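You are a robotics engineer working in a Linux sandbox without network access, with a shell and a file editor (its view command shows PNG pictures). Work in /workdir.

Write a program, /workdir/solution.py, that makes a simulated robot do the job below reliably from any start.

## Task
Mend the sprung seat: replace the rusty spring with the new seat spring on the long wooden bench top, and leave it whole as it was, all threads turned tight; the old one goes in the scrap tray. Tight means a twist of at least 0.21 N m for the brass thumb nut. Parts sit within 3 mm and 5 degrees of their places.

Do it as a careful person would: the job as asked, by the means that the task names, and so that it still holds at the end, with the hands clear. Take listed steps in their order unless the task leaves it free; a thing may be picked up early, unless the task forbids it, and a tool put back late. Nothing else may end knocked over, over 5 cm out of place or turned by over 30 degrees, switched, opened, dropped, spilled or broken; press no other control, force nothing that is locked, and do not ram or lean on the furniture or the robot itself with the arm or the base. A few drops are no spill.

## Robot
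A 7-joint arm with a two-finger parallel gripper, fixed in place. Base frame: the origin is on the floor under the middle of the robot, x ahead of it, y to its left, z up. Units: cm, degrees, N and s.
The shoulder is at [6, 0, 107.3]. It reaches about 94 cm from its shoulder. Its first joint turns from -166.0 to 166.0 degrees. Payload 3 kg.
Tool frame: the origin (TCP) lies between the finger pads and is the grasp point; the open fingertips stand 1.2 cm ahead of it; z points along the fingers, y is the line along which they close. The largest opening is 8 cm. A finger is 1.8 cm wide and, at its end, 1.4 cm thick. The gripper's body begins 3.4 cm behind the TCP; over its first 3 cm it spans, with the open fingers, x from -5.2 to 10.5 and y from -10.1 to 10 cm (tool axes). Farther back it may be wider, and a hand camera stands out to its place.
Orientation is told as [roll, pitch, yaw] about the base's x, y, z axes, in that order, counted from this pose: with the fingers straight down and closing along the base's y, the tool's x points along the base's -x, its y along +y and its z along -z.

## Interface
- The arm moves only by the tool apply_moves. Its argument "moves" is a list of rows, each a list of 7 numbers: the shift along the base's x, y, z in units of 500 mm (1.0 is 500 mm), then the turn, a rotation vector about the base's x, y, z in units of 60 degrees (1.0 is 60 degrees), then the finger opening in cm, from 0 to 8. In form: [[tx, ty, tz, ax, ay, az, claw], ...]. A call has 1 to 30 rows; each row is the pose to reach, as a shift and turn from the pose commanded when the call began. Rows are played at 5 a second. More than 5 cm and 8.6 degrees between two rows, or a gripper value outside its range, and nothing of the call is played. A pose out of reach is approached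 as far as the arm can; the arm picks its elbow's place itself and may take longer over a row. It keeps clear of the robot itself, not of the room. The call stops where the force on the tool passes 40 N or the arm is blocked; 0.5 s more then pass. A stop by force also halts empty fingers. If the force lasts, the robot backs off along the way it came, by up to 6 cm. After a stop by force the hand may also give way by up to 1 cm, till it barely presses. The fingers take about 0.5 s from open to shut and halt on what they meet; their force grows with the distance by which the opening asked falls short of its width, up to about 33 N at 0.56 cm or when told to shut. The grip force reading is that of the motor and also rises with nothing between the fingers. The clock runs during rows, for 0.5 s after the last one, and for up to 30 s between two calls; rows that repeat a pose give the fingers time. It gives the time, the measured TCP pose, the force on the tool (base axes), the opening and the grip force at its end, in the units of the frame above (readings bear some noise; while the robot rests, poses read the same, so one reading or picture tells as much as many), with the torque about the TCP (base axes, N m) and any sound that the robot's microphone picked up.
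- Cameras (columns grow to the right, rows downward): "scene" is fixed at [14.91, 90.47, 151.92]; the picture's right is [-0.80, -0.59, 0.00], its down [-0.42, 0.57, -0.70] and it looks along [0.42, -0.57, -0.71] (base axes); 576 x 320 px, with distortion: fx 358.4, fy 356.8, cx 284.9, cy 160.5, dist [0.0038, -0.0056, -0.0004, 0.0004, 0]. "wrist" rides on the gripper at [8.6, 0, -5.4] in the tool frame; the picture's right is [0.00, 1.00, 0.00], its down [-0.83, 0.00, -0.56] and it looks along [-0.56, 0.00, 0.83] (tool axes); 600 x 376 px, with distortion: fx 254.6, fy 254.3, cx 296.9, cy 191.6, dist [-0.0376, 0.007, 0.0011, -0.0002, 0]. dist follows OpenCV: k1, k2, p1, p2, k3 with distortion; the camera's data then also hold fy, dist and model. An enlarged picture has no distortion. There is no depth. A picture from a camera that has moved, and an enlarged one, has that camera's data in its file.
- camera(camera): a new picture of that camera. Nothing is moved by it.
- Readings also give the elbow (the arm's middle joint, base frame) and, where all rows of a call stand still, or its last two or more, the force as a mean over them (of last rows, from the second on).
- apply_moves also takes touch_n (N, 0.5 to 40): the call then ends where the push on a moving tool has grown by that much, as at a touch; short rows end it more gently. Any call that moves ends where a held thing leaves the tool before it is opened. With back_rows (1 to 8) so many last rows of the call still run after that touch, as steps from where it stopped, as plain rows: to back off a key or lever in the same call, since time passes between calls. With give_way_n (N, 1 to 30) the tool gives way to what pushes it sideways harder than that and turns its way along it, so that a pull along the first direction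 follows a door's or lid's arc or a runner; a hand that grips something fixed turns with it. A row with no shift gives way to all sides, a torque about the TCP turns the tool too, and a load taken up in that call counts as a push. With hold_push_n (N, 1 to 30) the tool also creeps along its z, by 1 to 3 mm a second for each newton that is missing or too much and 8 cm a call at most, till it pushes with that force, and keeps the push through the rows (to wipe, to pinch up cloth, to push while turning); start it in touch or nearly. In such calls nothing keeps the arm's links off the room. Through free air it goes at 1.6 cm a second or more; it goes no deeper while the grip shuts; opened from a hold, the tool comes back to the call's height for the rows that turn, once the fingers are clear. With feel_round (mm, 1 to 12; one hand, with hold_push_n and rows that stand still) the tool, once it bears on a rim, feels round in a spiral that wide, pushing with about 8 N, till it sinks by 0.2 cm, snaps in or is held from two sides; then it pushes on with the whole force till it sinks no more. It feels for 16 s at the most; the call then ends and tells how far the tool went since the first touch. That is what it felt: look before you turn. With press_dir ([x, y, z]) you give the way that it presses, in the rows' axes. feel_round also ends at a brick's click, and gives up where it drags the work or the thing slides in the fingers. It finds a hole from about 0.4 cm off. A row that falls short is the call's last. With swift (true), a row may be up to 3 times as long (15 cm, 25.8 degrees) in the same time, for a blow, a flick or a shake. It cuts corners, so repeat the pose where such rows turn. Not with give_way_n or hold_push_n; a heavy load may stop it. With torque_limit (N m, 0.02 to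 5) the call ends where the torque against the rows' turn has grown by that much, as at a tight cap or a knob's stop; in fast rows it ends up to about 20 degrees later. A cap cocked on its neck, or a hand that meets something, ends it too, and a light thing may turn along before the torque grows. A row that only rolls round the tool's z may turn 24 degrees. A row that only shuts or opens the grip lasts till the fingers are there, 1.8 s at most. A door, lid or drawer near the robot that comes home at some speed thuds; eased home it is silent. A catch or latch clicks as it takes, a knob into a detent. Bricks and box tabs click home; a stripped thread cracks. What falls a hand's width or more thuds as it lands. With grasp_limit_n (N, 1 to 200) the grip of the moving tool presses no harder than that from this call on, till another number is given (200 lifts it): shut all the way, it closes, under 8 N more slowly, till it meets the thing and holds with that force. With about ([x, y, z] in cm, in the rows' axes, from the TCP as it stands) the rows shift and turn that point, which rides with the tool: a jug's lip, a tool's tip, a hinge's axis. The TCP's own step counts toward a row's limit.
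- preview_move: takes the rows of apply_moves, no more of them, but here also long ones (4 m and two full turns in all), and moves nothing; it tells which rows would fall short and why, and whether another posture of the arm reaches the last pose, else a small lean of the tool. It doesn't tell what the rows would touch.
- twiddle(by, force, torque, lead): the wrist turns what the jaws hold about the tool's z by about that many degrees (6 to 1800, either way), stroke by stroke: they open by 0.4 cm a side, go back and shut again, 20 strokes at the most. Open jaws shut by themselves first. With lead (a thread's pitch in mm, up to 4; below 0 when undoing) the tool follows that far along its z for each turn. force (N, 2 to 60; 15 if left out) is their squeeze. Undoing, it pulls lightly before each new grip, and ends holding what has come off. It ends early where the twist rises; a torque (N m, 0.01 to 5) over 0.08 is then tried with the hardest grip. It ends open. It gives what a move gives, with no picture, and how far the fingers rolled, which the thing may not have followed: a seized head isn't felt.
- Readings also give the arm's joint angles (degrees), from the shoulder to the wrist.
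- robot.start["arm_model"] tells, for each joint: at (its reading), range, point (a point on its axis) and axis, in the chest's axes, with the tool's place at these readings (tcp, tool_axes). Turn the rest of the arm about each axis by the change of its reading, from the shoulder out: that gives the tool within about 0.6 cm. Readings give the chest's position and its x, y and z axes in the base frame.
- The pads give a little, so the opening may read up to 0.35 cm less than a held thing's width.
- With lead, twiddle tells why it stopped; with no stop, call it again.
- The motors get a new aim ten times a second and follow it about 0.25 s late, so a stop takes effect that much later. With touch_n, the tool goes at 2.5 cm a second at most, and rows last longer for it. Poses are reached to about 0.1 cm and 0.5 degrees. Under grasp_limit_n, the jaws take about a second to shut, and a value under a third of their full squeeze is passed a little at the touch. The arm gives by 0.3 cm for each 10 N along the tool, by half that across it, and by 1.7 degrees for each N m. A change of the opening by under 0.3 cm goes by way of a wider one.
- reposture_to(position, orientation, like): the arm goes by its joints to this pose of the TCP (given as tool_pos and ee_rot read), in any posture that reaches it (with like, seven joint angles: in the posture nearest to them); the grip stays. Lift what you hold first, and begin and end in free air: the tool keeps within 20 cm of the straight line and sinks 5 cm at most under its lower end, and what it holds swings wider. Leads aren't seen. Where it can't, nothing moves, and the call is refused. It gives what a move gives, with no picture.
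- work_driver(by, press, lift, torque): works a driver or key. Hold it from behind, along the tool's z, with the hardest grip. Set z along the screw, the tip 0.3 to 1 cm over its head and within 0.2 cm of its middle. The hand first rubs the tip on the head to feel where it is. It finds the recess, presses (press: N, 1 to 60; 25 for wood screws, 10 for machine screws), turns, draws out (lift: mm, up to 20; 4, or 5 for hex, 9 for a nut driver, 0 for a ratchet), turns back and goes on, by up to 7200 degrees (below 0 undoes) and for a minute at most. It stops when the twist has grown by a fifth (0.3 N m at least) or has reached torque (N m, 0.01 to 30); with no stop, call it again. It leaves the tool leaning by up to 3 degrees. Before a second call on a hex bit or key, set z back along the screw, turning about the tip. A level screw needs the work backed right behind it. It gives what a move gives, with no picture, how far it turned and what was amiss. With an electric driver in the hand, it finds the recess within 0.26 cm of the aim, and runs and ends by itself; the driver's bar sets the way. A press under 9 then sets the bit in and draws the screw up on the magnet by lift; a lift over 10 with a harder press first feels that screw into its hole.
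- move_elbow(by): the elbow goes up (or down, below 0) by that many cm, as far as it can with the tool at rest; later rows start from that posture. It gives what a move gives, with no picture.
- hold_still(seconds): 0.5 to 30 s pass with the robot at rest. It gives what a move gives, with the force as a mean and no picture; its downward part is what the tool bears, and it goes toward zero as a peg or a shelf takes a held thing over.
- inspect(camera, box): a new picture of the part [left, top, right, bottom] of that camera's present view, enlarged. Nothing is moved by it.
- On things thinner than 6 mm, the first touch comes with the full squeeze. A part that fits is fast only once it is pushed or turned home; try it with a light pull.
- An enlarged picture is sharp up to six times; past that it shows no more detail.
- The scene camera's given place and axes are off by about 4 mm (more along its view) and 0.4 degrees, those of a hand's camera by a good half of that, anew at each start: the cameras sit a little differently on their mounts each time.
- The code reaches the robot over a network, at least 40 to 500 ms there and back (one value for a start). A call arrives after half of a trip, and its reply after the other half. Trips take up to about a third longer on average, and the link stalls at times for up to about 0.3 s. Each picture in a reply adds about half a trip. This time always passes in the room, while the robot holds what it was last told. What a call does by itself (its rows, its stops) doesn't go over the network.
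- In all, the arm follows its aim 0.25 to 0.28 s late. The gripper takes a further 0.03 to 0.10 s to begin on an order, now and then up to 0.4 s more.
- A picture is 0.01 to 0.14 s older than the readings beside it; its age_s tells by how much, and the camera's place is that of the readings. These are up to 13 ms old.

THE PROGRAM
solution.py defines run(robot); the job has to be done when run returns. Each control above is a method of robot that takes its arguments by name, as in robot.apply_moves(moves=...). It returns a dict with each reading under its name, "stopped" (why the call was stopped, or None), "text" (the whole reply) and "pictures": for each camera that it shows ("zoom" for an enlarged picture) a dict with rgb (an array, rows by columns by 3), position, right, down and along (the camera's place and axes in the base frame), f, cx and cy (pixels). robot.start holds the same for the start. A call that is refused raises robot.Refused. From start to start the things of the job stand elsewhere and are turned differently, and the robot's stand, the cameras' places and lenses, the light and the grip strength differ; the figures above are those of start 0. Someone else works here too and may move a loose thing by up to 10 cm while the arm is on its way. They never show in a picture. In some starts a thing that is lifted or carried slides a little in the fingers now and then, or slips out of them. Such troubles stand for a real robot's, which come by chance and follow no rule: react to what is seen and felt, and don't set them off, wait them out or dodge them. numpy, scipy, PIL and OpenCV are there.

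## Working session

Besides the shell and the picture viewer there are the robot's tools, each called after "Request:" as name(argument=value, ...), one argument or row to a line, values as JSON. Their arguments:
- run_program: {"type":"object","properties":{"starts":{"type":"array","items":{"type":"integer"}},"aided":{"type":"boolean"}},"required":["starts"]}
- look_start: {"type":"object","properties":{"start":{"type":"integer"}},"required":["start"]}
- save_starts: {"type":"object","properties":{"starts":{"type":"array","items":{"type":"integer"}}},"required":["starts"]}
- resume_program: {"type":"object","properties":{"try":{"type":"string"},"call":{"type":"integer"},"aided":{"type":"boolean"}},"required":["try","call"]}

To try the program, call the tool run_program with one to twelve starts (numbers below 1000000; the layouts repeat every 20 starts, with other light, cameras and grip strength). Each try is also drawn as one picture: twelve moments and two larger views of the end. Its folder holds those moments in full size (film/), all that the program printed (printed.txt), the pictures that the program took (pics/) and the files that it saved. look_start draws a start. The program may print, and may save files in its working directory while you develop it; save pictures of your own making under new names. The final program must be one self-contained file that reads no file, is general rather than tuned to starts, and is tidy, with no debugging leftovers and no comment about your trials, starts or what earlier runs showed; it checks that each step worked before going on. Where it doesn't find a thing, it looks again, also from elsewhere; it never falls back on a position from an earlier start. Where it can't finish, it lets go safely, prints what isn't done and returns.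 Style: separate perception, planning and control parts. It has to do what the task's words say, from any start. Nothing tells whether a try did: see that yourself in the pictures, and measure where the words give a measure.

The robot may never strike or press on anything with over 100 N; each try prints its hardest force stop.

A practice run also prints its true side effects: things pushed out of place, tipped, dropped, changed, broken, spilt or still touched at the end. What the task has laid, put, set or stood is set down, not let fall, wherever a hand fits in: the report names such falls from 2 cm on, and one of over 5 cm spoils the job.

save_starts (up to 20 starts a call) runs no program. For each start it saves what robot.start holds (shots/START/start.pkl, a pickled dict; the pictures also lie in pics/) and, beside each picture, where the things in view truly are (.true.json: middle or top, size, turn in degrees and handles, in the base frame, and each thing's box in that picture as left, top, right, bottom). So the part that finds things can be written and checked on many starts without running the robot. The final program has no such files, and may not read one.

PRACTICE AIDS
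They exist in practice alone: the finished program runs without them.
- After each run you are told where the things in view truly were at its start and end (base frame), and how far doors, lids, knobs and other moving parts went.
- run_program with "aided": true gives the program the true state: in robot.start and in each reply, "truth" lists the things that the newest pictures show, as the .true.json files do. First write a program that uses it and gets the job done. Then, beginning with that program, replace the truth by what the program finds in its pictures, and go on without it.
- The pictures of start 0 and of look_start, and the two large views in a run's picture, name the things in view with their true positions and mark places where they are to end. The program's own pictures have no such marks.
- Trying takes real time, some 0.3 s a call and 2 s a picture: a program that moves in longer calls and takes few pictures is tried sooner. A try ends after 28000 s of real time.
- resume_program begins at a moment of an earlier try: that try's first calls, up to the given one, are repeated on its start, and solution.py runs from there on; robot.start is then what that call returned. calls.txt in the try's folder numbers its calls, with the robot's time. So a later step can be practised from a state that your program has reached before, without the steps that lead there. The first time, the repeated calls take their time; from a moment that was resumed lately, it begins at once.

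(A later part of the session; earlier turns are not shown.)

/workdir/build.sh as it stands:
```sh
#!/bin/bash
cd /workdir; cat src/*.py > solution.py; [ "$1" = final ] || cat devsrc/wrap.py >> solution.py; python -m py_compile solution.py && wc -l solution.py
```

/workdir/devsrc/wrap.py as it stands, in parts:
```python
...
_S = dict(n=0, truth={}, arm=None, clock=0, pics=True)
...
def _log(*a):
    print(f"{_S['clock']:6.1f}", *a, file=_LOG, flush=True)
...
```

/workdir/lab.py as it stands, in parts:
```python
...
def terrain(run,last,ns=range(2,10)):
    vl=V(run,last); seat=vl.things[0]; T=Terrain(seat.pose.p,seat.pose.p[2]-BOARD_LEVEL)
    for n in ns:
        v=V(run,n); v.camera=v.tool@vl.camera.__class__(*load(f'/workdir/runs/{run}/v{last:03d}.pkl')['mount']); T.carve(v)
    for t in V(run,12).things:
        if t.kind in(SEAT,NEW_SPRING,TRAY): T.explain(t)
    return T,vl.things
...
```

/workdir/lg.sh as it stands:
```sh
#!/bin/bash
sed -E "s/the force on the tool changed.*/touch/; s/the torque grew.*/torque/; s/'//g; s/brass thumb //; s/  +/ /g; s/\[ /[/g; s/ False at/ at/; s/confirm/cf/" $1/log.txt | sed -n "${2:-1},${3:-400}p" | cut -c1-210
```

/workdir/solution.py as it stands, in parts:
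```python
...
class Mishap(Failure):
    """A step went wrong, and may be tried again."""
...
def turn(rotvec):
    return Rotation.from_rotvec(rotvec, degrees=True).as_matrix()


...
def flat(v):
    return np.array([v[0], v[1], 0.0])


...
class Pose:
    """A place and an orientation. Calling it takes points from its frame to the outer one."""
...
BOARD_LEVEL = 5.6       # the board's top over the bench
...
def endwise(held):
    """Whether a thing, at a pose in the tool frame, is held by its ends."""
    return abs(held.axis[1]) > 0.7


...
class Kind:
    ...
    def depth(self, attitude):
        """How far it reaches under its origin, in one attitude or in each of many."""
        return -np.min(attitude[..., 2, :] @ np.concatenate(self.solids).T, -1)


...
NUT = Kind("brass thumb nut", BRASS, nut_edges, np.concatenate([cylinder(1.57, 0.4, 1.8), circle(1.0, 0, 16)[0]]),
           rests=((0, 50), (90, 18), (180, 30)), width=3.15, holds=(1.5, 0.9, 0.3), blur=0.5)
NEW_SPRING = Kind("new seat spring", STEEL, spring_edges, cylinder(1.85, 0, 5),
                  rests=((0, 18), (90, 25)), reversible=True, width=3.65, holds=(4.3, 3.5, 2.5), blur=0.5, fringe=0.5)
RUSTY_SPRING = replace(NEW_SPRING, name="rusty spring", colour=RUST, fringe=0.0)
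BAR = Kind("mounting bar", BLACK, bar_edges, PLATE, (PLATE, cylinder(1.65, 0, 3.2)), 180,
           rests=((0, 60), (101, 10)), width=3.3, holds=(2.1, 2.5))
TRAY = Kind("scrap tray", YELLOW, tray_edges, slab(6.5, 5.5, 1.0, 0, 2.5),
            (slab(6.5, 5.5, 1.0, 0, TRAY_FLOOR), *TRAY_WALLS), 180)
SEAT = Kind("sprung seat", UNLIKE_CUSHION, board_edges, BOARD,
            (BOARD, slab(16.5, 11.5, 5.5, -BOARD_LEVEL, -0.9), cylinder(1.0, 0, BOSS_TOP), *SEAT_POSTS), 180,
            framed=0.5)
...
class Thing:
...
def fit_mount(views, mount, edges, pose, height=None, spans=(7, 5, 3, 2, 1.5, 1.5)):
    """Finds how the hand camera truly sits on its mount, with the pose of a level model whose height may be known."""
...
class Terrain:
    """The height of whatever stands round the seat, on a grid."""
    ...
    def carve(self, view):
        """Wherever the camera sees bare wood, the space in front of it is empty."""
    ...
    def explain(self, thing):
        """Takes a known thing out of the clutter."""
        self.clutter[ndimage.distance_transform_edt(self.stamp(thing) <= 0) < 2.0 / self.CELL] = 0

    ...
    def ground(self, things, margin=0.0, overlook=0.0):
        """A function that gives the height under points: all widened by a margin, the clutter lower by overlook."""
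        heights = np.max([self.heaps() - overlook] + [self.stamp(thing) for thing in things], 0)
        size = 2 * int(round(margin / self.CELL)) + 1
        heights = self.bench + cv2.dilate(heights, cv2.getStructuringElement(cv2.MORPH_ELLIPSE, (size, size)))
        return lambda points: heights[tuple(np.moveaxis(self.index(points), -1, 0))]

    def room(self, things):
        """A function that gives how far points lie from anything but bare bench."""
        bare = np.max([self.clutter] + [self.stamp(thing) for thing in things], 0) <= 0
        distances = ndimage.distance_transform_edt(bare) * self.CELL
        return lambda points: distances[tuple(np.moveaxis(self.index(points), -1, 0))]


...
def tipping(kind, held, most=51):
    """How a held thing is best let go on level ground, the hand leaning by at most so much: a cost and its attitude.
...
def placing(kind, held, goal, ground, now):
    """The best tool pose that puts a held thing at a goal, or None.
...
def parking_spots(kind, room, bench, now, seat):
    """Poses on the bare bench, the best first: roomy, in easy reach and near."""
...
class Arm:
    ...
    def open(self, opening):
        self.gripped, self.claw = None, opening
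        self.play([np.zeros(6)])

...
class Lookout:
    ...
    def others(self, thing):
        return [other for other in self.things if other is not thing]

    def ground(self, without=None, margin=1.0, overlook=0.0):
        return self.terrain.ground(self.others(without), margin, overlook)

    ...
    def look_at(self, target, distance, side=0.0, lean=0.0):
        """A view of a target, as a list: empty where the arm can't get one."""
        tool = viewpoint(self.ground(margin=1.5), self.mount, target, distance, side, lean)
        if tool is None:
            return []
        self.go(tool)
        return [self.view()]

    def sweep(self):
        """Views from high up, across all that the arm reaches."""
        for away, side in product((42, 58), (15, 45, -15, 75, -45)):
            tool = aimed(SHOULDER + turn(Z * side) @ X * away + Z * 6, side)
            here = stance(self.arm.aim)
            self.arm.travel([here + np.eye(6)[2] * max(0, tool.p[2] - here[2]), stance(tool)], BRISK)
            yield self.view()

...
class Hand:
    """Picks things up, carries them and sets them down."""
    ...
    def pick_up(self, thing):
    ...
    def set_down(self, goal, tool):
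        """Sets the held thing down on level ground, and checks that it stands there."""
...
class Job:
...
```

```bash
cd /workdir; tail -n 6 runs/038_start700476/calls.txt; cat > devsrc/scen7.py <<'EOF'


# ---- practice scenario: go on from the stuck state of 038_start700476 ----
_all_steps = Job.steps
def _steps(self):
    lo = self.lookout
    def setup():
        lo.arm.open(8.0)
        first = next(lo.sweep()); lo.wood = first.wood
        pose = Pose((60.2, 34.8, 79.6), turn(Z * -88.4))
        lo.seat = Thing(SEAT, pose); lo.things = [lo.seat]; lo.terrain = Terrain(pose.p, 74.0)
        views = []
        for distance, side, lean in ((30, 0, 0), (21, -20, 20), (21, -75, 0), (20, -15, 0), (21, 60, 0), (24, 150, 0)):
            views += lo.look_at(pose(Z * 3), distance, side, lean)
        lo.mount, lo.seat.pose = fit_mount(views, lo.mount, board_edges, pose, 79.6)
        for x in (-26, 26):
            views += lo.look_at(pose((x, -6, -BOARD_LEVEL)), 40)
        for view in views: lo.terrain.carve(view)
        lo.bar = Thing(BAR, Pose((34.3, 48.8, 74), turn(Z * -114)))
        lo.nuts = [Thing(NUT, Pose((38.2, y, 74))) for y in (32.8, 24.8)]
        lo.rusty = Thing(RUSTY_SPRING, Pose((57.4, 30.7, 79.6)), True)
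        lo.spring = Thing(NEW_SPRING, Pose((57, 67.2, 74))); lo.tray = Thing(TRAY, Pose((53.8, 6.6, 74), turn(Z * -91)))
        lo.things += [lo.bar, *lo.nuts, lo.rusty, lo.spring, lo.tray]
        for t in lo.things:
            if t is not lo.rusty: lo.terrain.explain(t)
        lo.wood = first.wood
    return [("setup", setup)] + _all_steps(self)[4:]
Job.steps = _steps
EOF
cat > devsrc/scen6.py <<'EOF'


# ---- practice scenario: parts are laid on their side first, and then have to be taken by their ends ----
_real_pinches, _real_grips, _real_put_on, _real_pick = pinches, grips, Job.put_on, Hand.pick_up
_S['laid'] = []
def pinches(thing):
    lines = _real_pinches(thing)
    return lines[-2:] if _S.get('ends') is thing and 60 < thing.pose.tilt < 120 else lines
def _side(kind, held):
    return tipping(replace(kind, rests=((90, 10),)), held)
def grips(thing, ground):
    ways = _real_grips(thing, ground)
    return [w for w in ways if _side(thing.kind, w[1])[0] < np.inf] if _S.get('lay') is thing else ways
def _pick(self, thing):
    _real_pick(self, thing)
    if endwise(self.held): _log('ENDWISE', thing.kind.name, self.arm.opening); _S['ends'] = None
Hand.pick_up = _pick
def _put_on(self, thing, *a):
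    lo, hand = self.lookout, self.hand
    if thing.kind is not BAR and thing not in _S['laid']:
        _S['laid'].append(thing); _S['lay'] = thing
        try: hand.pick_up(thing)
        finally: _S['lay'] = None
        _, att = _side(thing.kind, hand.held); ground = lo.ground(thing)
        spots = parking_spots(thing.kind, lo.terrain.room(lo.others(thing)), lo.terrain.bench, self.arm.tool, lo.seat.pose)
        for spot in spots[::4]:
            goal = spot @ Pose(Z * thing.kind.depth(att) - flat(att @ thing.kind.middle), att)
            tool = placing(thing.kind, hand.held, goal, ground, self.arm.aim)
            if tool is not None: break
        else: raise Mishap('(practice) no place to lay it')
        _S['ends'] = thing
        hand.set_down(goal, tool); _log('LAID', thing.kind.name, round(thing.pose.tilt))
    return _real_put_on(self, thing, *a)
Job.put_on = _put_on
EOF
./build.sh; cat devsrc/scen7.py >> solution.py; python -m py_compile solution.py
```

```text
274 539.9 s apply_moves
275 540.0 s camera
276 541.1 s apply_moves
277 541.2 s camera
278 548.8 s apply_moves
279 550.4 s apply_moves
1794 solution.py
```

Request:
resume_program(
  try="038_start700476",
  call=277,
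  aided=true,
)

```text
start 700476: the program ran to its end; ended at 1226 s after 382 calls; force stops 0; side effects: none; picture: runs/039_start700476/film.png
truly, at the start (base frame, cm): sprung seat middle [60.3, 34.8, 80.4], turned -89.0 degrees; seat spring middle [60.1, 43.3, 82.1], turned -89.0 degrees; seat spring middle [57.0, 67.2, 76.5], turned 50.0 degrees; seat spring middle [60.5, 26.3, 82.1], turned -89.0 degrees; mounting bar middle [60.3, 34.8, 86.2], turned -89.0 degrees; brass thumb nut middle [60.1, 43.3, 86.0], turned -89.0 degrees; brass thumb nut middle [60.5, 26.3, 86.0], turned -89.0 degrees; rusty spring middle [60.3, 34.8, 82.1], turned -89.0 degrees; scrap tray top [53.8, 6.6, 74.4], turned -91.0 degrees; tension spring middle [39.7, 41.5, 74.9], turned -103.0 degrees; scrap tray middle [53.8, 6.6, 75.2], turned -91.0 degrees
truly, at the end (base frame, cm): sprung seat middle [60.2, 34.8, 80.4], turned -89.0 degrees; seat spring middle [60.0, 43.3, 82.1], turned -89.0 degrees; seat spring middle [60.1, 34.8, 82.1], turned -8.0 degrees; seat spring middle [60.4, 26.3, 82.1], turned -89.0 degrees; mounting bar middle [60.2, 34.8, 86.2], turned -89.0 degrees; brass thumb nut middle [60.0, 43.3, 86.0], turned -40.0 degrees; brass thumb nut middle [60.4, 26.3, 86.0], turned -31.0 degrees; rusty spring middle [53.5, 6.6, 76.9], turned 15.0 degrees; scrap tray top [53.8, 6.6, 74.4], turned -91.0 degrees; tension spring middle [39.7, 41.5, 74.9], turned -103.0 degrees; scrap tray middle [53.8, 6.6, 75.2], turned -91.0 degrees; leaflet middle [85.5, 46.6, 87.3], turned -92.0 degrees
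put the rusty spring in the scrap tray: it can't be set in the tray from this grip
put the rusty spring in the scrap tray: it can't be set in the tray from this grip
put the rusty spring in the scrap tray: it can't be set in the tray from this grip
The seat is mended.
```

```bash
cd /workdir; ./lg.sh runs/039_start700476 | sed -n '/== put the rusty/,/== fit the new/p' | grep -v "move {" | cut -c1-175; ./build.sh; cat devsrc/scen6.py >> solution.py; python -m py_compile solution.py
```

```text
 566.1 == put the rusty spring in the scrap tray
 581.5 v13 cf rusty spring True 0.84 at[56.69 30.89 81.45] tilt90/90 err[0.09 0.09 -0.05]
 589.4 v14 cf scrap tray True 0.72 at[53.83 6.59 74.4 ] tilt0/None err[0.03 -0.01 0. ] dyaw-0.4
 592.1 v15 cf rusty spring True 0.94 at[56.72 30.9 81.45] tilt90/90 err[0.12 0.1 -0.05]
 593.3 v16 cf rusty spring True 0.92 at[56.72 30.92 81.45] tilt90/90 err[0.12 0.12 -0.05]
 598.1 v17 cf rusty spring True 0.52 at[56.75 30.93 81.45] tilt90/90 err[0.15 0.13 -0.05]
 602.3 v18 take rusty spring held [-0.01 2.63 1.11] op 5.0 stance [-4. -5. -42.] free [0.09 -0.01 -0.1 ] 1.0 0.49 at[56.83 31.01 81.45] tilt90/90 err[0.13 0.11 0.05]
!! put the rusty spring in the scrap tray: it cant be set in the tray from this grip
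 602.3 park [42. 19. 76.] tilt 90 stance [-0. 0. -5.]
 610.9 v19 grip [0.04 0. -0.02] 1.0 0.48 at[56.86 30.92 83.27] tilt90/90 err[0.16 0.12 0.07]
 619.9 v20 grip [-0.03 -0.01 -0. ] 0.0 0.42 at[44.23 18.8 80.3 ] tilt90/89 err[0.03 0.2 0. ]
 627.6 v21 grip [0.03 -0. -0. ] -1.0 0.47 at[44.24 18.83 75.88] tilt90/90 err[0.04 0.13 -0.02]
 627.6 lowered 0.04 off [2.56 2.45 0.06]
 644.3 v25 cf rusty spring True 0.74 at[42.01 18.89 75.98] tilt90/90 err[0.01 -0.01 0.08]
 651.2 v26 cf scrap tray True 0.71 at[53.81 6.59 74.4 ] tilt0/None err[0.01 -0.01 0. ] dyaw-0.4
 653.2 v27 cf rusty spring True 0.57 at[42.01 18.91 75.98] tilt90/90 err[0.01 0.01 0.08]
 654.5 v28 cf rusty spring True 0.56 at[41.99 18.91 75.98] tilt90/90 err[-0.01 0.01 0.08]
 659.1 v29 cf rusty spring True 0.84 at[41.97 18.87 75.98] tilt90/90 err[-0.03 -0.03 0.08]
 663.9 v30 take rusty spring held [-3.44 0.02 -0.01] op 3.55 stance [-0. -5. 85.] free [-0.08 -0.01 0.07] -0.0 0.8 at[41.95 18.79 75.98] tilt90/90 err[-0.05 -0.01 0.18]
!! put the rusty spring in the scrap tray: it cant be set in the tray from this grip
 663.9 park [41. 19. 76.] tilt 90 stance [0. -0. 6.]
 670.2 v31 grip [-0.02 0. 0.01] -0.0 0.96 at[41.92 18.79 78.04] tilt90/90 err[0.02 -0.01 0.14]
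 673.7 v32 grip [-0.01 -0. 0. ] -0.0 0.92 at[40.19 16.79 78.09] tilt90/90 err[-0.01 -0.01 0.19]
 678.4 v33 grip [0.02 0. -0.03] 1.0 0.87 at[40.24 16.74 75.97] tilt90/90 err[-0.06 -0.06 0.17]
 678.4 lowered 0.14 off [1.49 -2.06 0.15]
 695.6 v37 cf rusty spring True 0.71 at[40.33 16.93 75.85] tilt90/90 err[0.03 0.03 -0.05]
 702.4 v38 cf scrap tray True 0.71 at[53.84 6.58 74.4 ] tilt0/None err[0.04 -0.02 0. ] dyaw-0.4
 704.4 v39 cf rusty spring True 0.80 at[40.37 16.95 75.85] tilt90/90 err[0.07 0.05 -0.05]
 705.7 v40 cf rusty spring True 0.84 at[40.36 16.96 75.85] tilt90/90 err[0.06 0.06 -0.05]
 710.4 v41 cf rusty spring True 0.44 at[40.34 16.9 75.85] tilt90/90 err[0.04 -0. -0.05]
 714.8 v42 take rusty spring held [1.94 -0.07 2.08] op 3.55 stance [-10. 35. 4.] free [-0.02 0.04 0.08] -3.0 0.68 at[40.38 16.91 75.85] tilt90/90 err[0.08 0.01 0.05]
!! put the rusty spring in the scrap tray: it cant be set in the tray from this grip
 714.8 park [39. 17. 75.] tilt 16 stance [35. 14. 109.]
 718.9 v43 grip [-0. 0.03 0. ] 0.0 0.79 at[40.37 16.94 79.42] tilt90/90 err[0.07 -0.06 0.02]
 724.3 v44 grip [-0.01 -0. 0.01] -0.0 0.79 at[38.25 16.84 79.69] tilt16/164 err[0.05 0.04 0.09]
 729.2 v45 grip [-0.01 -0.01 0. ] -0.0 0.8 at[38.21 16.83 77.02] tilt16/164 err[0.01 0.03 0.12]
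 729.2 lowered 0.11 off [-0.42 -0.97 0.11]
 732.7 elbow [-10 20 26 151 64 32 -155]
 740.8 elbow [16 -21 12 154 4 62 -4]
 752.6 v49 cf rusty spring True 0.89 at[38.57 15.61 76.5 ] tilt0/180 err[-0.03 0.01 0. ]
 759.3 v50 cf scrap tray True 0.70 at[53.82 6.58 74.4 ] tilt0/None err[0.02 -0.02 0. ] dyaw-0.4
 761.3 v51 cf rusty spring True 0.79 at[38.57 15.6 76.5 ] tilt0/180 err[-0.03 -0. 0. ]
 762.6 v52 cf rusty spring True 0.83 at[38.55 15.59 76.5 ] tilt0/180 err[-0.05 -0.01 0. ]
 766.4 v53 cf rusty spring True 0.78 at[38.57 15.62 76.5 ] tilt0/180 err[-0.03 0.02 0. ]
 770.8 v54 take rusty spring held [-0.01 0.02 4.22] op 3.64 stance [-0. 0. 0.] free [0.06 -0.01 -0.08] -0.0 0.81 at[38.6 15.63 76.5 ] tilt0/180 err[0. 0.03 0. ]
 772.8 v55 grip [-0.02 -0.01 0. ] -0.0 0.86 at[38.64 15.62 78.07] tilt0/180 err[0.04 0.02 0.07]
 775.4 v56 grip [0.21 0.06 1.61] 0.0 0.78 at[40.59 13.11 76.45] tilt0/179 err[0.19 0.01 -0.05]
 784.3 v57 grip [-0.05 0.01 0.01] -0.0 0.91 at[53.8 6.52 81.05] tilt0/179 err[0.2 -0.08 -0.05]
 791.2 v58 grip [0.04 -0. -0.02] 0.0 0.89 at[53.81 6.57 76.87] tilt0/179 err[0.21 -0.03 -0.03]
 791.2 lowered -0.04 off [-0.02 -0.01 -0.03]
 794.0 v59 cf rusty spring True 0.77 at[53.56 6.59 76.9 ] tilt0/180 err[0.06 -0.01 0. ]
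 795.2 v60 cf scrap tray True 0.69 at[53.83 6.6 74.4 ] tilt0/None err[0.03 0. 0. ] dyaw-0.4
 796.4 v61 cf rusty spring True 0.74 at[53.57 6.61 76.9 ] tilt0/180 err[0.07 0.01 0. ]
 796.4 == fit the new spring
1794 solution.py
```

Request:
run_program(
  starts=[801,804,810,813,818,819],
  aided=true,
)

```text
start 801: the program ran to its end; ended at 1207 s after 589 calls; force stops 0; side effects: none; picture: runs/040_start801/film.png
truly, at the start (base frame, cm): sprung seat middle [60.4, 9.5, 80.4], turned -86.0 degrees; seat spring middle [59.8, 17.9, 82.1], turned -86.0 degrees; seat spring middle [72.8, 35.9, 76.5], turned 115.0 degrees; seat spring middle [61.0, 1.0, 82.1], turned -86.0 degrees; mounting bar middle [60.4, 9.5, 86.2], turned -86.0 degrees; brass thumb nut middle [59.8, 17.9, 86.0], turned -86.0 degrees; brass thumb nut middle [61.0, 1.0, 86.0], turned -86.0 degrees; rusty spring middle [60.4, 9.5, 82.1], turned -86.0 degrees; scrap tray top [64.7, -19.3, 74.4], turned -58.0 degrees; tension spring middle [44.7, 16.5, 74.9], turned -103.0 degrees
truly, at the end (base frame, cm): sprung seat middle [60.3, 9.4, 80.4], turned -86.0 degrees; seat spring middle [59.7, 17.9, 82.1], turned -86.0 degrees; seat spring middle [60.4, 9.4, 82.1], turned -76.0 degrees; seat spring middle [60.9, 1.0, 82.1], turned -86.0 degrees; mounting bar middle [60.3, 9.5, 86.2], turned -86.0 degrees; brass thumb nut middle [59.7, 17.9, 86.0], turned -22.0 degrees; brass thumb nut middle [60.9, 1.0, 86.0], turned -40.0 degrees; rusty spring middle [64.7, -19.3, 76.9], turned -57.0 degrees; scrap tray top [64.7, -19.3, 74.4], turned -58.0 degrees; tension spring middle [44.7, 16.5, 74.9], turned -103.0 degrees; scrap tray middle [64.7, -19.3, 75.2],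 turned -58.0 degrees; leaflet middle [88.8, 5.6, 87.3], turned -95.0 degrees
fit the new spring: it met nothing where it was to be set down
screw the first nut on: it met nothing where it was to be set down
screw the second nut on: it can't be put on from this grip
screw the second nut on: it can't be put on from this grip
The seat is mended.

start 804: the program ran to its end; ended at 1594 s after 802 calls; force stops 0; side effects: none; picture: runs/040_start804/film.png
truly, at the start (base frame, cm): sprung seat middle [57.4, 23.8, 80.4], turned -98.0 degrees; seat spring middle [58.6, 32.2, 82.1], turned -98.0 degrees; seat spring middle [58.4, 45.6, 76.5], turned -7.0 degrees; seat spring middle [56.2, 15.4, 82.1], turned -98.0 degrees; mounting bar middle [57.4, 23.8, 86.2], turned -98.0 degrees; brass thumb nut middle [58.6, 32.2, 86.0], turned -98.0 degrees; brass thumb nut middle [56.2, 15.4, 86.0], turned -98.0 degrees; rusty spring middle [57.4, 23.8, 82.1], turned -98.0 degrees; scrap tray top [65.5, -8.8, 74.4], turned -101.0 degrees; tension spring middle [39.7, 26.5, 74.9], turned -103.0 degrees; scrap tray middle [65.5, -8.8, 75.2], turned -101.0 degrees
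truly, at the end (base frame, cm): sprung seat middle [57.4, 23.8, 80.4], turned -98.0 degrees; seat spring middle [58.5, 32.2, 82.1], turned -98.0 degrees; seat spring middle [57.4, 23.9, 82.1], turned 161.0 degrees; seat spring middle [56.2, 15.4, 82.1], turned -98.0 degrees; mounting bar middle [57.4, 23.8, 86.2], turned -98.0 degrees; brass thumb nut middle [58.6, 32.2, 86.0], turned -59.0 degrees; brass thumb nut middle [56.2, 15.4, 86.0], turned -95.0 degrees; rusty spring middle [65.5, -8.9, 76.9], turned -110.0 degrees; scrap tray top [65.5, -8.8, 74.4], turned -101.0 degrees; tension spring middle [39.7, 26.5, 74.9], turned -103.0 degrees; leaflet middle [85.4, 17.8, 87.3], turned -86.0 degrees; scrap tray middle [65.5, -8.8, 75.2], turned -101.0 degrees
fit the new spring: the arm doesn't reach there
fit the new spring: it can't be put on from this grip
fit the new spring: it can't be put on from this grip
screw the first nut on: it can't be put on from this grip
screw the first nut on: it can't be put on from this grip
screw the first nut on: it can't be put on from this grip
screw the first nut on: it can't be put on from this grip
screw the first nut on: it can't be put on from this grip
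screw the second nut on: it can't be put on from this grip
screw the second nut on: it can't be put on from this grip
The seat is mended.

start 810: the program ran to its end; ended at 1318 s after 649 calls; force stops 0; side effects: none; picture: runs/040_start810/film.png
truly, at the start (base frame, cm): sprung seat middle [57.5, 44.6, 80.4], turned -95.0 degrees; seat spring middle [58.2, 53.1, 82.1], turned -95.0 degrees; seat spring middle [53.1, 69.8, 76.5], turned 59.0 degrees; seat spring middle [56.7, 36.1, 82.1], turned -95.0 degrees; mounting bar middle [57.5, 44.6, 86.2], turned -95.0 degrees; brass thumb nut middle [58.2, 53.1, 86.0], turned -95.0 degrees; brass thumb nut middle [56.7, 36.1, 86.0], turned -95.0 degrees; rusty spring middle [57.5, 44.6, 82.1], turned -95.0 degrees; scrap tray top [62.8, 15.6, 74.4], turned -101.0 degrees; tension spring middle [39.7, 51.5, 74.9], turned -103.0 degrees
truly, at the end (base frame, cm): sprung seat middle [57.4, 44.6, 80.4], turned -95.0 degrees; seat spring middle [58.1, 53.0, 82.1], turned -95.0 degrees; seat spring middle [57.4, 44.5, 82.1], turned -176.0 degrees; seat spring middle [56.8, 36.1, 82.1], turned -95.0 degrees; mounting bar middle [57.5, 44.6, 86.2], turned -95.0 degrees; brass thumb nut middle [58.1, 53.0, 86.0], turned 172.0 degrees; brass thumb nut middle [56.8, 36.1, 86.0], turned 89.0 degrees; rusty spring middle [62.9, 15.5, 76.9], turned -126.0 degrees; scrap tray top [63.0, 15.7, 74.4], turned -101.0 degrees; tension spring middle [39.7, 51.5, 74.9], turned -103.0 degrees; scrap tray middle [63.0, 15.7, 75.2], turned -101.0 degrees; leaflet middle [84.7, 53.4, 87.3], turned -95.0 degrees
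fit the new spring: it met nothing where it was to be set down
screw the first nut on: it slipped out of the fingers
screw the first nut on: it can't be put on from this grip
screw the first nut on: it can't be put on from this grip
screw the second nut on: it can't be put on from this grip
screw the second nut on: it can't be put on from this grip
The seat is mended.

start 813: the program ran to its end; ended at 1374 s after 719 calls; force stops 0; side effects: none; picture: runs/040_start813/film.png
truly, at the start (base frame, cm): sprung seat middle [57.4, 3.3, 80.4], turned -91.0 degrees; seat spring middle [57.6, 11.8, 82.1], turned -91.0 degrees; seat spring middle [60.0, 33.1, 76.5], turned -6.0 degrees; seat spring middle [57.2, -5.2, 82.1], turned -91.0 degrees; mounting bar middle [57.4, 3.3, 86.2], turned -91.0 degrees; brass thumb nut middle [57.6, 11.8, 86.0], turned -91.0 degrees; brass thumb nut middle [57.2, -5.2, 86.0], turned -91.0 degrees; rusty spring middle [57.4, 3.3, 82.1], turned -91.0 degrees; scrap tray top [59.0, -27.4, 74.4], turned -73.0 degrees; leaflet middle [81.3, -6.0, 87.3], turned -89.0 degrees; scrap tray middle [59.0, -27.4, 75.2], turned -73.0 degrees; tension spring middle [39.7, 11.5, 74.9], turned -103.0 degrees
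truly, at the end (base frame, cm): sprung seat middle [57.4, 3.3, 80.4], turned -91.0 degrees; seat spring middle [57.6, 11.8, 82.1], turned -91.0 degrees; seat spring middle [57.4, 3.2, 82.1], turned 10.0 degrees; seat spring middle [57.2, -5.2, 82.1], turned -91.0 degrees; mounting bar middle [57.3, 3.4, 86.2], turned -91.0 degrees; brass thumb nut middle [57.6, 11.8, 86.0], turned -142.0 degrees; brass thumb nut middle [57.2, -5.2, 86.0], turned -59.0 degrees; rusty spring middle [59.0, -27.6, 76.9], turned -123.0 degrees; scrap tray top [59.1, -27.5, 74.4], turned -73.0 degrees; tension spring middle [39.7, 11.5, 74.9], turned -103.0 degrees; leaflet middle [81.3, -6.0, 87.3], turned -89.0 degrees; scrap tray middle [59.1, -27.5, 75.2], turned -73.0 degrees
fit the new spring: it met nothing where it was to be set down
screw the first nut on: it can't be put on from this grip
screw the first nut on: it can't be put on from this grip
screw the first nut on: it isn't seen where it was
screw the first nut on: it can't be put on from this grip
screw the first nut on: it can't be put on from this grip
screw the second nut on: it can't be put on from this grip
screw the second nut on: it can't be put on from this grip
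The seat is mended.

start 818: the program ran to its end; ended at 1654 s after 800 calls; force stops 0; side effects: none; picture: runs/040_start818/film.png
truly, at the start (base frame, cm): sprung seat middle [60.7, 15.7, 80.4], turned -94.0 degrees; seat spring middle [61.3, 24.1, 82.1], turned -94.0 degrees; seat spring middle [50.6, 43.4, 76.5], turned -76.0 degrees; seat spring middle [60.2, 7.2, 82.1], turned -94.0 degrees; mounting bar middle [60.7, 15.7, 86.2], turned -94.0 degrees; brass thumb nut middle [61.3, 24.1, 86.0], turned -94.0 degrees; brass thumb nut middle [60.2, 7.2, 86.0], turned -94.0 degrees; rusty spring middle [60.7, 15.7, 82.1], turned -94.0 degrees; scrap tray top [55.5, -10.7, 74.4], turned -103.0 degrees; tension spring middle [44.7, 21.5, 74.9], turned -103.0 degrees
truly, at the end (base frame, cm): sprung seat middle [60.7, 15.7, 80.4], turned -94.0 degrees; seat spring middle [61.3, 24.2, 82.1], turned -94.0 degrees; seat spring middle [60.7, 15.6, 82.1], turned -69.0 degrees; seat spring middle [60.1, 7.2, 82.1], turned -94.0 degrees; mounting bar middle [60.7, 15.8, 86.2], turned -94.0 degrees; brass thumb nut middle [61.3, 24.2, 86.0], turned -171.0 degrees; brass thumb nut middle [60.1, 7.2, 86.0], turned 35.0 degrees; rusty spring middle [55.6, -10.7, 76.9], turned -123.0 degrees; scrap tray top [55.5, -10.7, 74.4], turned -103.0 degrees; tension spring middle [44.7, 21.5, 74.9], turned -103.0 degrees; scrap tray middle [55.5, -10.7, 75.2], turned -103.0 degrees; leaflet middle [88.0, 8.6, 87.3], turned -93.0 degrees
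fit the new spring: it can't be put on from this grip
fit the new spring: it can't be put on from this grip
screw the first nut on: it can't be put on from this grip
screw the first nut on: it can't be put on from this grip
screw the first nut on: it can't be put on from this grip
screw the second nut on: it can't be put on from this grip
screw the second nut on: it can't be put on from this grip
screw the second nut on: it can't be put on from this grip
The seat is mended.

start 819: the program ran to its end; ended at 1226 s after 648 calls; force stops 0; side effects: none; picture: runs/040_start819/film.png
truly, at the start (base frame, cm): sprung seat middle [65.4, 11.1, 80.4], turned -84.0 degrees; seat spring middle [64.5, 19.6, 82.1], turned -84.0 degrees; seat spring middle [63.6, 36.0, 76.5], turned 18.0 degrees; seat spring middle [66.4, 2.7, 82.1], turned -84.0 degrees; mounting bar middle [65.4, 11.1, 86.2], turned -84.0 degrees; brass thumb nut middle [64.5, 19.6, 86.0], turned -84.0 degrees; brass thumb nut middle [66.4, 2.7, 86.0], turned -84.0 degrees; rusty spring middle [65.4, 11.1, 82.1], turned -84.0 degrees; scrap tray top [59.7, -20.1, 74.4], turned -59.0 degrees; tension spring middle [44.7, 16.5, 74.9], turned -103.0 degrees; scrap tray middle [59.7, -20.1, 75.2], turned -59.0 degrees
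truly, at the end (base frame, cm): sprung seat middle [65.4, 11.1, 80.4], turned -84.0 degrees; seat spring middle [64.4, 19.6, 82.1], turned -84.0 degrees; seat spring middle [65.3, 11.1, 82.1], turned 14.0 degrees; seat spring middle [66.3, 2.7, 82.1], turned -84.0 degrees; mounting bar middle [65.4, 11.2, 86.2], turned -84.0 degrees; brass thumb nut middle [64.4, 19.6, 86.0], turned -162.0 degrees; brass thumb nut middle [66.3, 2.7, 86.0], turned 68.0 degrees; rusty spring middle [59.7, -20.1, 76.9], turned -59.0 degrees; scrap tray top [59.7, -20.1, 74.4], turned -59.0 degrees; tension spring middle [44.7, 16.5, 74.9], turned -103.0 degrees; leaflet middle [91.2, 2.7, 87.3], turned -94.0 degrees; scrap tray middle [59.7, -20.1, 75.2], turned -59.0 degrees
fit the new spring: the arm doesn't reach there
screw the first nut on: it can't be put on from this grip
screw the first nut on: it can't be put on from this grip
screw the first nut on: it isn't seen where it was
screw the second nut on: it can't be put on from this grip
screw the second nut on: it can't be put on from this grip
The seat is mended.
```

```bash
cd /workdir && ls && cat build.sh && ls runs | tail -20
```

```text
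__pycache__
build.sh
dev.py
devsrc
ed.py
geo.py
lab.py
lg.sh
mont.py
pics
runs
shots
show.sh
solution.py
src
src_022
src_old
start0
t1.py
t10.py
t11.py
t12.py
t13.py
t14.py
t15.py
t16.py
t17.py
t18.py
t19.py
t2.py
t20.py
t21.py
t22.py
t23.py
t24.py
t25.py
t26.py
t27.py
t28.py
t29.py
t3.py
t30.py
t31.py
t32.py
t33.py
t34.py
t35.py
t36.py
t37.py
t38.py
t39.py
t4.py
t40.py
t5.py
t6.py
t7.py
t8.py
t9.py
tmp
#!/bin/bash
cd /workdir; cat src/*.py > solution.py; [ "$1" = final ] || cat devsrc/wrap.py >> solution.py; python -m py_compile solution.py && wc -l solution.py
037_start653250
038_start642197
038_start700117
038_start700237
038_start700350
038_start700476
038_start700580
038_start700601
038_start700722
038_start700843
038_start700964
038_start701085
038_start701106
039_start700476
040_start801
040_start804
040_start810
040_start813
040_start818
040_start819
```

```bash
cd /workdir && ./lg.sh runs/040_start801 | cut -c1-200 | head -80; cat devsrc/scen6* | head -80
```

```text
 0.0 == find the parts
 12.6 elbow [53 13 -41 126 12 44 70]
 33.9 move {touch_n: 6.0} [59.83, 17.91, 86.34] [0.0, -0.1, 4.2] F [0.1, -0.1, 0.6] T 0.05 op 5.01 row 5: touch
 35.2 move {touch_n: 6.0} [59.82, 17.91, 86.34] [0.0, -0.1, 4.2] F [-0.5, -0.6, 1.8] T 0.01 op 5.01 row 3: touch
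 37.0 felt 79.64 seen 78.98
 48.0 elbow [-15 -22 -3 151 -2 52 2]
 61.9 v12 cf new seat spring True 0.78 at[72.81 35.85 76.54] tilt0/0 err[0.01 -0.05 0.04]
 79.4 v15 cf scrap tray True 0.89 at[64.67 -19.3 74.44] tilt0/None err[-0.03 0. 0.04] dyaw0.6
 79.4 survey seat [60.38 9.47 79.64] -85.9
 79.4 == take the first nut off
 196.0 v17 take nut held [0.06 -0.01 1.48] op 3.13 stance [0. -0. -0.] free [0.07 -0.01 -0.02] 1.0 0.93 at[59.71 17.9 86.79] tilt0/0 err[0.01 -0. 0.09]
 198.2 park [56. 37. 74.] tilt 0 stance [0. -0. -0.]
 201.3 v18 grip [-0.06 0. 0.02] -1.0 0.93 at[59.72 17.91 89.25] tilt0/0 err[0.02 0.01 0.05]
 213.0 v19 grip [-0.08 -0. 0.05] -0.0 0.88 at[56.43 37.44 76.95] tilt0/0 err[0.03 -0.06 0.05]
 217.0 move {touch_n: 6.0} [56.46, 37.59, 75.51] [0.1, 0.1, -0.3] F [-0.4, 0.0, 0.1] T 0.0 op 3.13 row 14: touch
 218.5 move {touch_n: 6.0} [56.44, 37.59, 75.51] [0.1, 0.1, -0.3] F [-0.7, -0.8, 1.1] T -0.03 op 3.13 row 3: touch
 218.5 v20 grip [0.15 0. -0.14] -1.0 0.89 at[56.38 37.59 74.97] tilt0/0 err[-0.02 -0.01 0.07]
 218.5 lowered 0.02 off [-0. 0.12 0.03]
 221.9 v21 cf nut True 0.85 at[56.44 37.55 74.94] tilt0/0 err[0.04 -0.05 0.04]
 221.9 == take the second nut off
 317.5 v23 take nut held [0.05 0. 1.53] op 3.12 stance [0. 0. -0.] free [0.08 -0. -0.04] 1.0 0.92 at[60.99 0.95 86.79] tilt0/0 err[0.09 -0.05 0.09]
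 319.7 park [50. -19. 74.] tilt 0 stance [0. -0. -0.]
 322.8 v24 grip [-0.03 0.01 0.01] -0.0 0.93 at[60.98 0.99 89.32] tilt0/0 err[0.08 -0.01 0.12]
 336.2 v25 grip [0.08 -0.01 -0.06] -0.0 0.88 at[50.3 -18.61 76.55] tilt0/0 err[-0. -0.01 0.05]
 339.7 move {touch_n: 6.0} [50.39, -18.55, 75.57] [0.1, -0.1, 0.0] F [-1.4, 0.9, 0.6] T -0.02 op 3.12 row 11: touch
 341.1 move {touch_n: 6.0} [50.44, -18.56, 75.58] [0.1, 0.0, 0.0] F [-0.5, 0.4, 0.1] T -0.01 op 3.12 row 3: touch
 341.1 v26 grip [-0.03 -0. 0.02] -0.0 0.89 at[50.39 -18.56 74.97] tilt0/0 err[-0.01 -0.06 0.07]
 341.1 lowered 0.03 off [0.01 -0.02 0.03]
 344.6 v27 cf nut True 0.95 at[50.4 -18.58 74.94] tilt0/0 err[-0. -0.08 0.04]
 344.6 == lift the bar off
 348.0 v28 cf mounting bar True 0.73 at[60.33 9.47 86.24] tilt0/0 err[0.03 -0.03 0.04] dyaw0.4
 349.7 v29 cf mounting bar True 0.73 at[60.34 9.46 86.24] tilt0/0 err[0.04 -0.04 0.04] dyaw0.4
 351.9 v30 cf mounting bar True 0.74 at[60.34 9.45 86.24] tilt0/0 err[0.04 -0.05 0.04] dyaw0.3
 357.0 v31 take mounting bar held [-0.03 0. 2.03] op 3.29 stance [-0. 0. 4.] free [0.01 -0.01 -0.01] 0.0 0.77 at[60.35 9.47 86.24] tilt0/0 err[0.05 -0.03 0.04] dyaw0.3
 357.0 park [44. -1. 74.] tilt 0 stance [-0. 0. 4.]
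 360.7 v32 grip [0.01 -0. -0.01] 0.0 0.86 at[60.34 9.36 89.98] tilt0/0 err[0.04 -0.04 0.08] dyaw0.3
 372.2 v33 grip [0.02 -0. -0.02] 0.0 0.86 at[44.4 -0.41 79.34] tilt0/0 err[0. -0.01 0.04] dyaw-0.1
 377.7 move {touch_n: 6.0} [44.41, -0.53, 76.06] [0.0, 0.2, 3.7] F [-0.3, -0.5, -4.7] T -0.03 op 3.29 row 21: touch
 379.0 move {touch_n: 6.0} [44.39, -0.53, 76.06] [0.0, 0.2, 3.7] F [0.6, -0.9, -4.2] T -0.02 op 3.29 row 3: touch
 379.0 v34 grip [-0.02 -0.01 0.01] -0.0 0.85 at[44.41 -0.53 75.64] tilt0/0 err[0.01 -0.03 0.04] dyaw-0.1
 379.0 lowered -0.02 off [0.04 0. -0. ]
 382.5 v35 cf mounting bar True 0.83 at[44.4 -0.55 75.64] tilt0/0 err[0. -0.05 0.04] dyaw-0.1
 382.5 == put the rusty spring in the scrap tray
 385.5 v36 cf scrap tray True 0.92 at[64.66 -19.29 74.44] tilt0/None err[-0.04 0.01 0.04] dyaw0.5
 388.8 v37 cf rusty spring True 0.88 at[60.34 9.45 82.14] tilt0/0 err[0.04 -0.05 0.04]
 390.4 v38 cf rusty spring True 0.88 at[60.33 9.45 82.14] tilt0/0 err[0.03 -0.05 0.04]
 394.7 v39 cf rusty spring True 0.78 at[60.33 9.46 82.14] tilt0/0 err[0.03 -0.04 0.04]
 400.3 v40 take rusty spring held [-0.1 -0.02 4.22] op 3.65 stance [0. 0. -30.] free [-0. -0.01 -0.02] -1.0 0.86 at[60.26 9.36 82.14] tilt0/1 err[-0.04 0.06 0.04]
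 403.1 v41 grip [-0.04 -0. 0.01] -0.0 0.88 at[60.3 9.38 84.95] tilt0/1 err[-0. -0.02 0.05]
 420.3 v42 grip [0.01 0.01 -0. ] 0.0 0.91 at[64.54 -19.3 78.48] tilt0/1 err[0.04 0. 0.08]
 423.8 move {touch_n: 6.0} [64.6, -19.3, 78.68] [-0.3, 0.1, -1.4] F [-0.5, 0.0, 1.0] T 0.02 op 3.65 row 11: touch
 425.2 move {touch_n: 6.0} [64.63, -19.26, 78.67] [0.1, 0.4, -1.4] F [-1.1, 0.2, 0.7] T -0.02 op 3.65 row 3: touch
 425.2 v43 grip [0.03 0. -0.01] 0.0 0.87 at[64.7 -19.28 76.95] tilt0/0 err[-0. 0.02 0.05]
 425.2 lowered 0.0 off [0.04 0.02 0.01]
 428.6 v44 cf rusty spring True 0.84 at[64.69 -19.31 76.94] tilt0/0 err[-0.01 -0.01 0.04]
 430.8 v45 cf scrap tray True 0.87 at[64.72 -19.32 74.44] tilt0/None err[0.02 -0.02 0.04] dyaw0.4
 432.4 v46 cf rusty spring True 0.82 at[64.65 -19.28 76.94] tilt0/0 err[-0.05 0.02 0.04]
 432.4 == fit the new spring
 437.0 v47 cf new seat spring True 0.85 at[72.72 35.84 76.54] tilt0/0 err[-0.08 -0.06 0.04]
 442.8 v48 cf new seat spring True 0.68 at[72.79 35.84 76.52] tilt0/0 err[-0.01 -0.06 0.02]
 447.9 v49 take new seat spring held [1.89 0.05 3.88] op 3.56 stance [-11. -28. -20.] free [-0.11 0.03 0.07] -1.0 0.33 at[72.96 35.75 76.56] tilt0/0 err[0.16 -0.05 0.06]
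 450.5 v50 grip [-0.46 0.07 1. ] -0.0 0.45 at[73.89 35.59 77.92] tilt2/0 err[1.09 -0.21 -0.58]
 456.6 v51 grip [-0.02 0.01 -0.05] 3.0 0.42 at[64.22 33.07 78.42] tilt83/80 err[-0.08 -0.33 -1.28]
!! fit the new spring: it met nothing where it was to be set down
 461.3 park [64. 34. 74.] tilt 2 stance [18. 25. 144.]
 465.6 v52 grip [-0.01 0.01 0.01] 0.0 0.39 at[64.34 33.03 79.94] tilt83/80 err[-0.06 -0.27 -1.36]
 470.7 v53 grip [0.12 -0.15 0.14] 1.0 0.42 at[64.36 33.58 79.24] tilt3/1 err[-0.94 0.78 -0.66]
 476.8 move {touch_n: 6.0} [65.4, 32.78, 78.38] [-0.9, -30.5, 144.1] F [-0.7, -0.8, 1.4] T -0.04 op 3.56 row 2: touch
 478.2 move {touch_n: 6.0} [65.4, 32.8, 78.38] [-0.9, -30.5, 144.1] F [-0.6, -0.2, 1.0] T 0.0 op 3.56 row 3: touch
 480.9 elbow [9 56 18 78 12 64 -129]
 501.5 v57 cf new seat spring True 0.81 at[65.31 32.86 76.54] tilt0/0 err[0.01 -0.04 0.04]
 512.8 v59 cf new seat spring True 0.86 at[65.29 32.86 76.54] tilt0/0 err[-0.01 -0.04 0.04]
 517.0 v60 cf new seat spring True 0.86 at[65.29 32.91 76.54] tilt0/0 err[-0.01 0.01 0.04]
 521.9 v61 take new seat spring held [0.04 -0.03 4.26] op 3.61 stance [0. -0. 0.] free [-0.05 0. -0.05] -1.0 0.64 at[65.3 32.87 76.54] tilt0/0 err[-0. -0.03 0.04]
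 525.0 v62 grip [0.02 0.01 0. ] 0.0 0.73 at[65.29 32.89 79.78] tilt0/0 err[-0.01 -0.01 0.08]
 537.8 v63 grip [-0.02 0.01 0.01] 0.0 0.58 at[60.38 9.42 84.93] tilt0/0 err[-0.02 -0.08 0.03]
 545.4 move {touch_n: 6.0} [60.44, 9.46, 83.9] [0.3, -0.3, 4.8] F [-0.9, -0.1, 0.3] T 0.01 op 3.61 row 12: touch
 547.0 move {touch_n: 6.0} [60.43, 9.45, 83.9] [0.3, -0.3, 4.8] F [0.8, 0.1, 0.2] T -0.01 op 3.61 row 4: touch
 547.0 v64 grip [0.02 -0.02 -0.01] 0.0 0.75 at[60.41 9.44 82.13] tilt0/0 err[0.01 -0.06 0.03]
 547.0 lowered -0.02 off [0.04 -0.03 -0.01]


# ---- practice scenario: parts are laid on their side first, and then have to be taken by their ends ----
_real_pinches, _real_grips, _real_put_on, _real_pick = pinches, grips, Job.put_on, Hand.pick_up
_S['laid'] = []
def pinches(thing):
    lines = _real_pinches(thing)
    return lines[-2:] if _S.get('ends') is thing and 60 < thing.pose.tilt < 120 else lines
def _side(kind, held):
    return tipping(replace(kind, rests=((90, 10),)), held)
def grips(thing, ground):
    ways = _real_grips(thing, ground)
    return [w for w in ways if _side(thing.kind, w[1])[0] < np.inf] if _S.get('lay') is thing else ways
def _pick(self, thing):
    _real_pick(self, thing)
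    if endwise(self.held): _log('ENDWISE', thing.kind.name, self.arm.opening); _S['ends'] = None
Hand.pick_up = _pick
def _put_on(self, thing, *a):
    lo, hand = self.lookout, self.hand
    if thing.kind is not BAR and thing not in _S['laid']:
        _S['laid'].append(thing); _S['lay'] = thing
        try: hand.pick_up(thing)
        finally: _S['lay'] = None
        _, att = _side(thing.kind, hand.held); ground = lo.ground(thing)
        spots = parking_spots(thing.kind, lo.terrain.room(lo.others(thing)), lo.terrain.bench, self.arm.tool, lo.seat.pose)
        for spot in spots[::4]:
            goal = spot @ Pose(Z * thing.kind.depth(att) - flat(att @ thing.kind.middle), att)
            tool = placing(thing.kind, hand.held, goal, ground, self.arm.aim)
            if tool is not None: break
        else: raise Mishap('(practice) no place to lay it')
        _S['ends'] = thing
        hand.set_down(goal, tool); _log('LAID', thing.kind.name, round(thing.pose.tilt))
    return _real_put_on(self, thing, *a)
Job.put_on = _put_on
```

```bash
cd /workdir && for d in runs/040_*; do echo $d; ./lg.sh $d | grep -E 'ENDWISE|LAID|!!|== ' | cut -c1-140 | grep -E 'ENDWISE|LAID|!!'; done
```

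```text
runs/040_start801
!! fit the new spring: it met nothing where it was to be set down
!! screw the first nut on: it met nothing where it was to be set down
 863.4 LAID nut 90
 882.2 ENDWISE nut 1.81
!! screw the second nut on: it cant be put on from this grip
!! screw the second nut on: it cant be put on from this grip
!! The seat is mended.
runs/040_start804
!! fit the new spring: the arm doesnt reach there
 488.3 ENDWISE new seat spring 4.98
!! fit the new spring: it cant be put on from this grip
!! fit the new spring: it cant be put on from this grip
 737.0 LAID nut 90
 755.6 ENDWISE nut 1.82
!! screw the first nut on: it cant be put on from this grip
!! screw the first nut on: it cant be put on from this grip
!! screw the first nut on: it cant be put on from this grip
!! screw the first nut on: it cant be put on from this grip
!! screw the first nut on: it cant be put on from this grip
1236.1 LAID nut 90
1255.5 ENDWISE nut 1.78
!! screw the second nut on: it cant be put on from this grip
!! screw the second nut on: it cant be put on from this grip
!! The seat is mended.
runs/040_start810
!! fit the new spring: it met nothing where it was to be set down
!! screw the first nut on: it slipped out of the fingers
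 655.4 ENDWISE nut 1.77
!! screw the first nut on: it cant be put on from this grip
!! screw the first nut on: it cant be put on from this grip
 973.1 LAID nut 90
 991.0 ENDWISE nut 1.77
!! screw the second nut on: it cant be put on from this grip
!! screw the second nut on: it cant be put on from this grip
!! The seat is mended.
runs/040_start813
!! fit the new spring: it met nothing where it was to be set down
 593.5 LAID nut 90
 611.4 ENDWISE nut 1.81
!! screw the first nut on: it cant be put on from this grip
!! screw the first nut on: it cant be put on from this grip
!! screw the first nut on: it isnt seen where it was
!! screw the first nut on: it cant be put on from this grip
!! screw the first nut on: it cant be put on from this grip
1060.3 LAID nut 90
1077.0 ENDWISE nut 1.79
!! screw the second nut on: it cant be put on from this grip
!! screw the second nut on: it cant be put on from this grip
!! The seat is mended.
runs/040_start818
 527.4 LAID new seat spring 90
 547.6 ENDWISE new seat spring 4.95
!! fit the new spring: it cant be put on from this grip
!! fit the new spring: it cant be put on from this grip
 848.1 LAID nut 90
 867.9 ENDWISE nut 1.77
!! screw the first nut on: it cant be put on from this grip
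!! screw the first nut on: it cant be put on from this grip
!! screw the first nut on: it cant be put on from this grip
1255.1 LAID nut 90
1274.0 ENDWISE nut 1.81
!! screw the second nut on: it cant be put on from this grip
1329.1 ENDWISE nut 1.78
!! screw the second nut on: it cant be put on from this grip
!! screw the second nut on: it cant be put on from this grip
!! The seat is mended.
runs/040_start819
!! fit the new spring: the arm doesnt reach there
 562.3 LAID nut 90
 580.0 ENDWISE nut 1.81
!! screw the first nut on: it cant be put on from this grip
!! screw the first nut on: it cant be put on from this grip
!! screw the first nut on: it isnt seen where it was
 909.9 LAID nut 90
 925.3 ENDWISE nut 1.78
!! screw the second nut on: it cant be put on from this grip
!! screw the second nut on: it cant be put on from this grip
!! The seat is mended.
```

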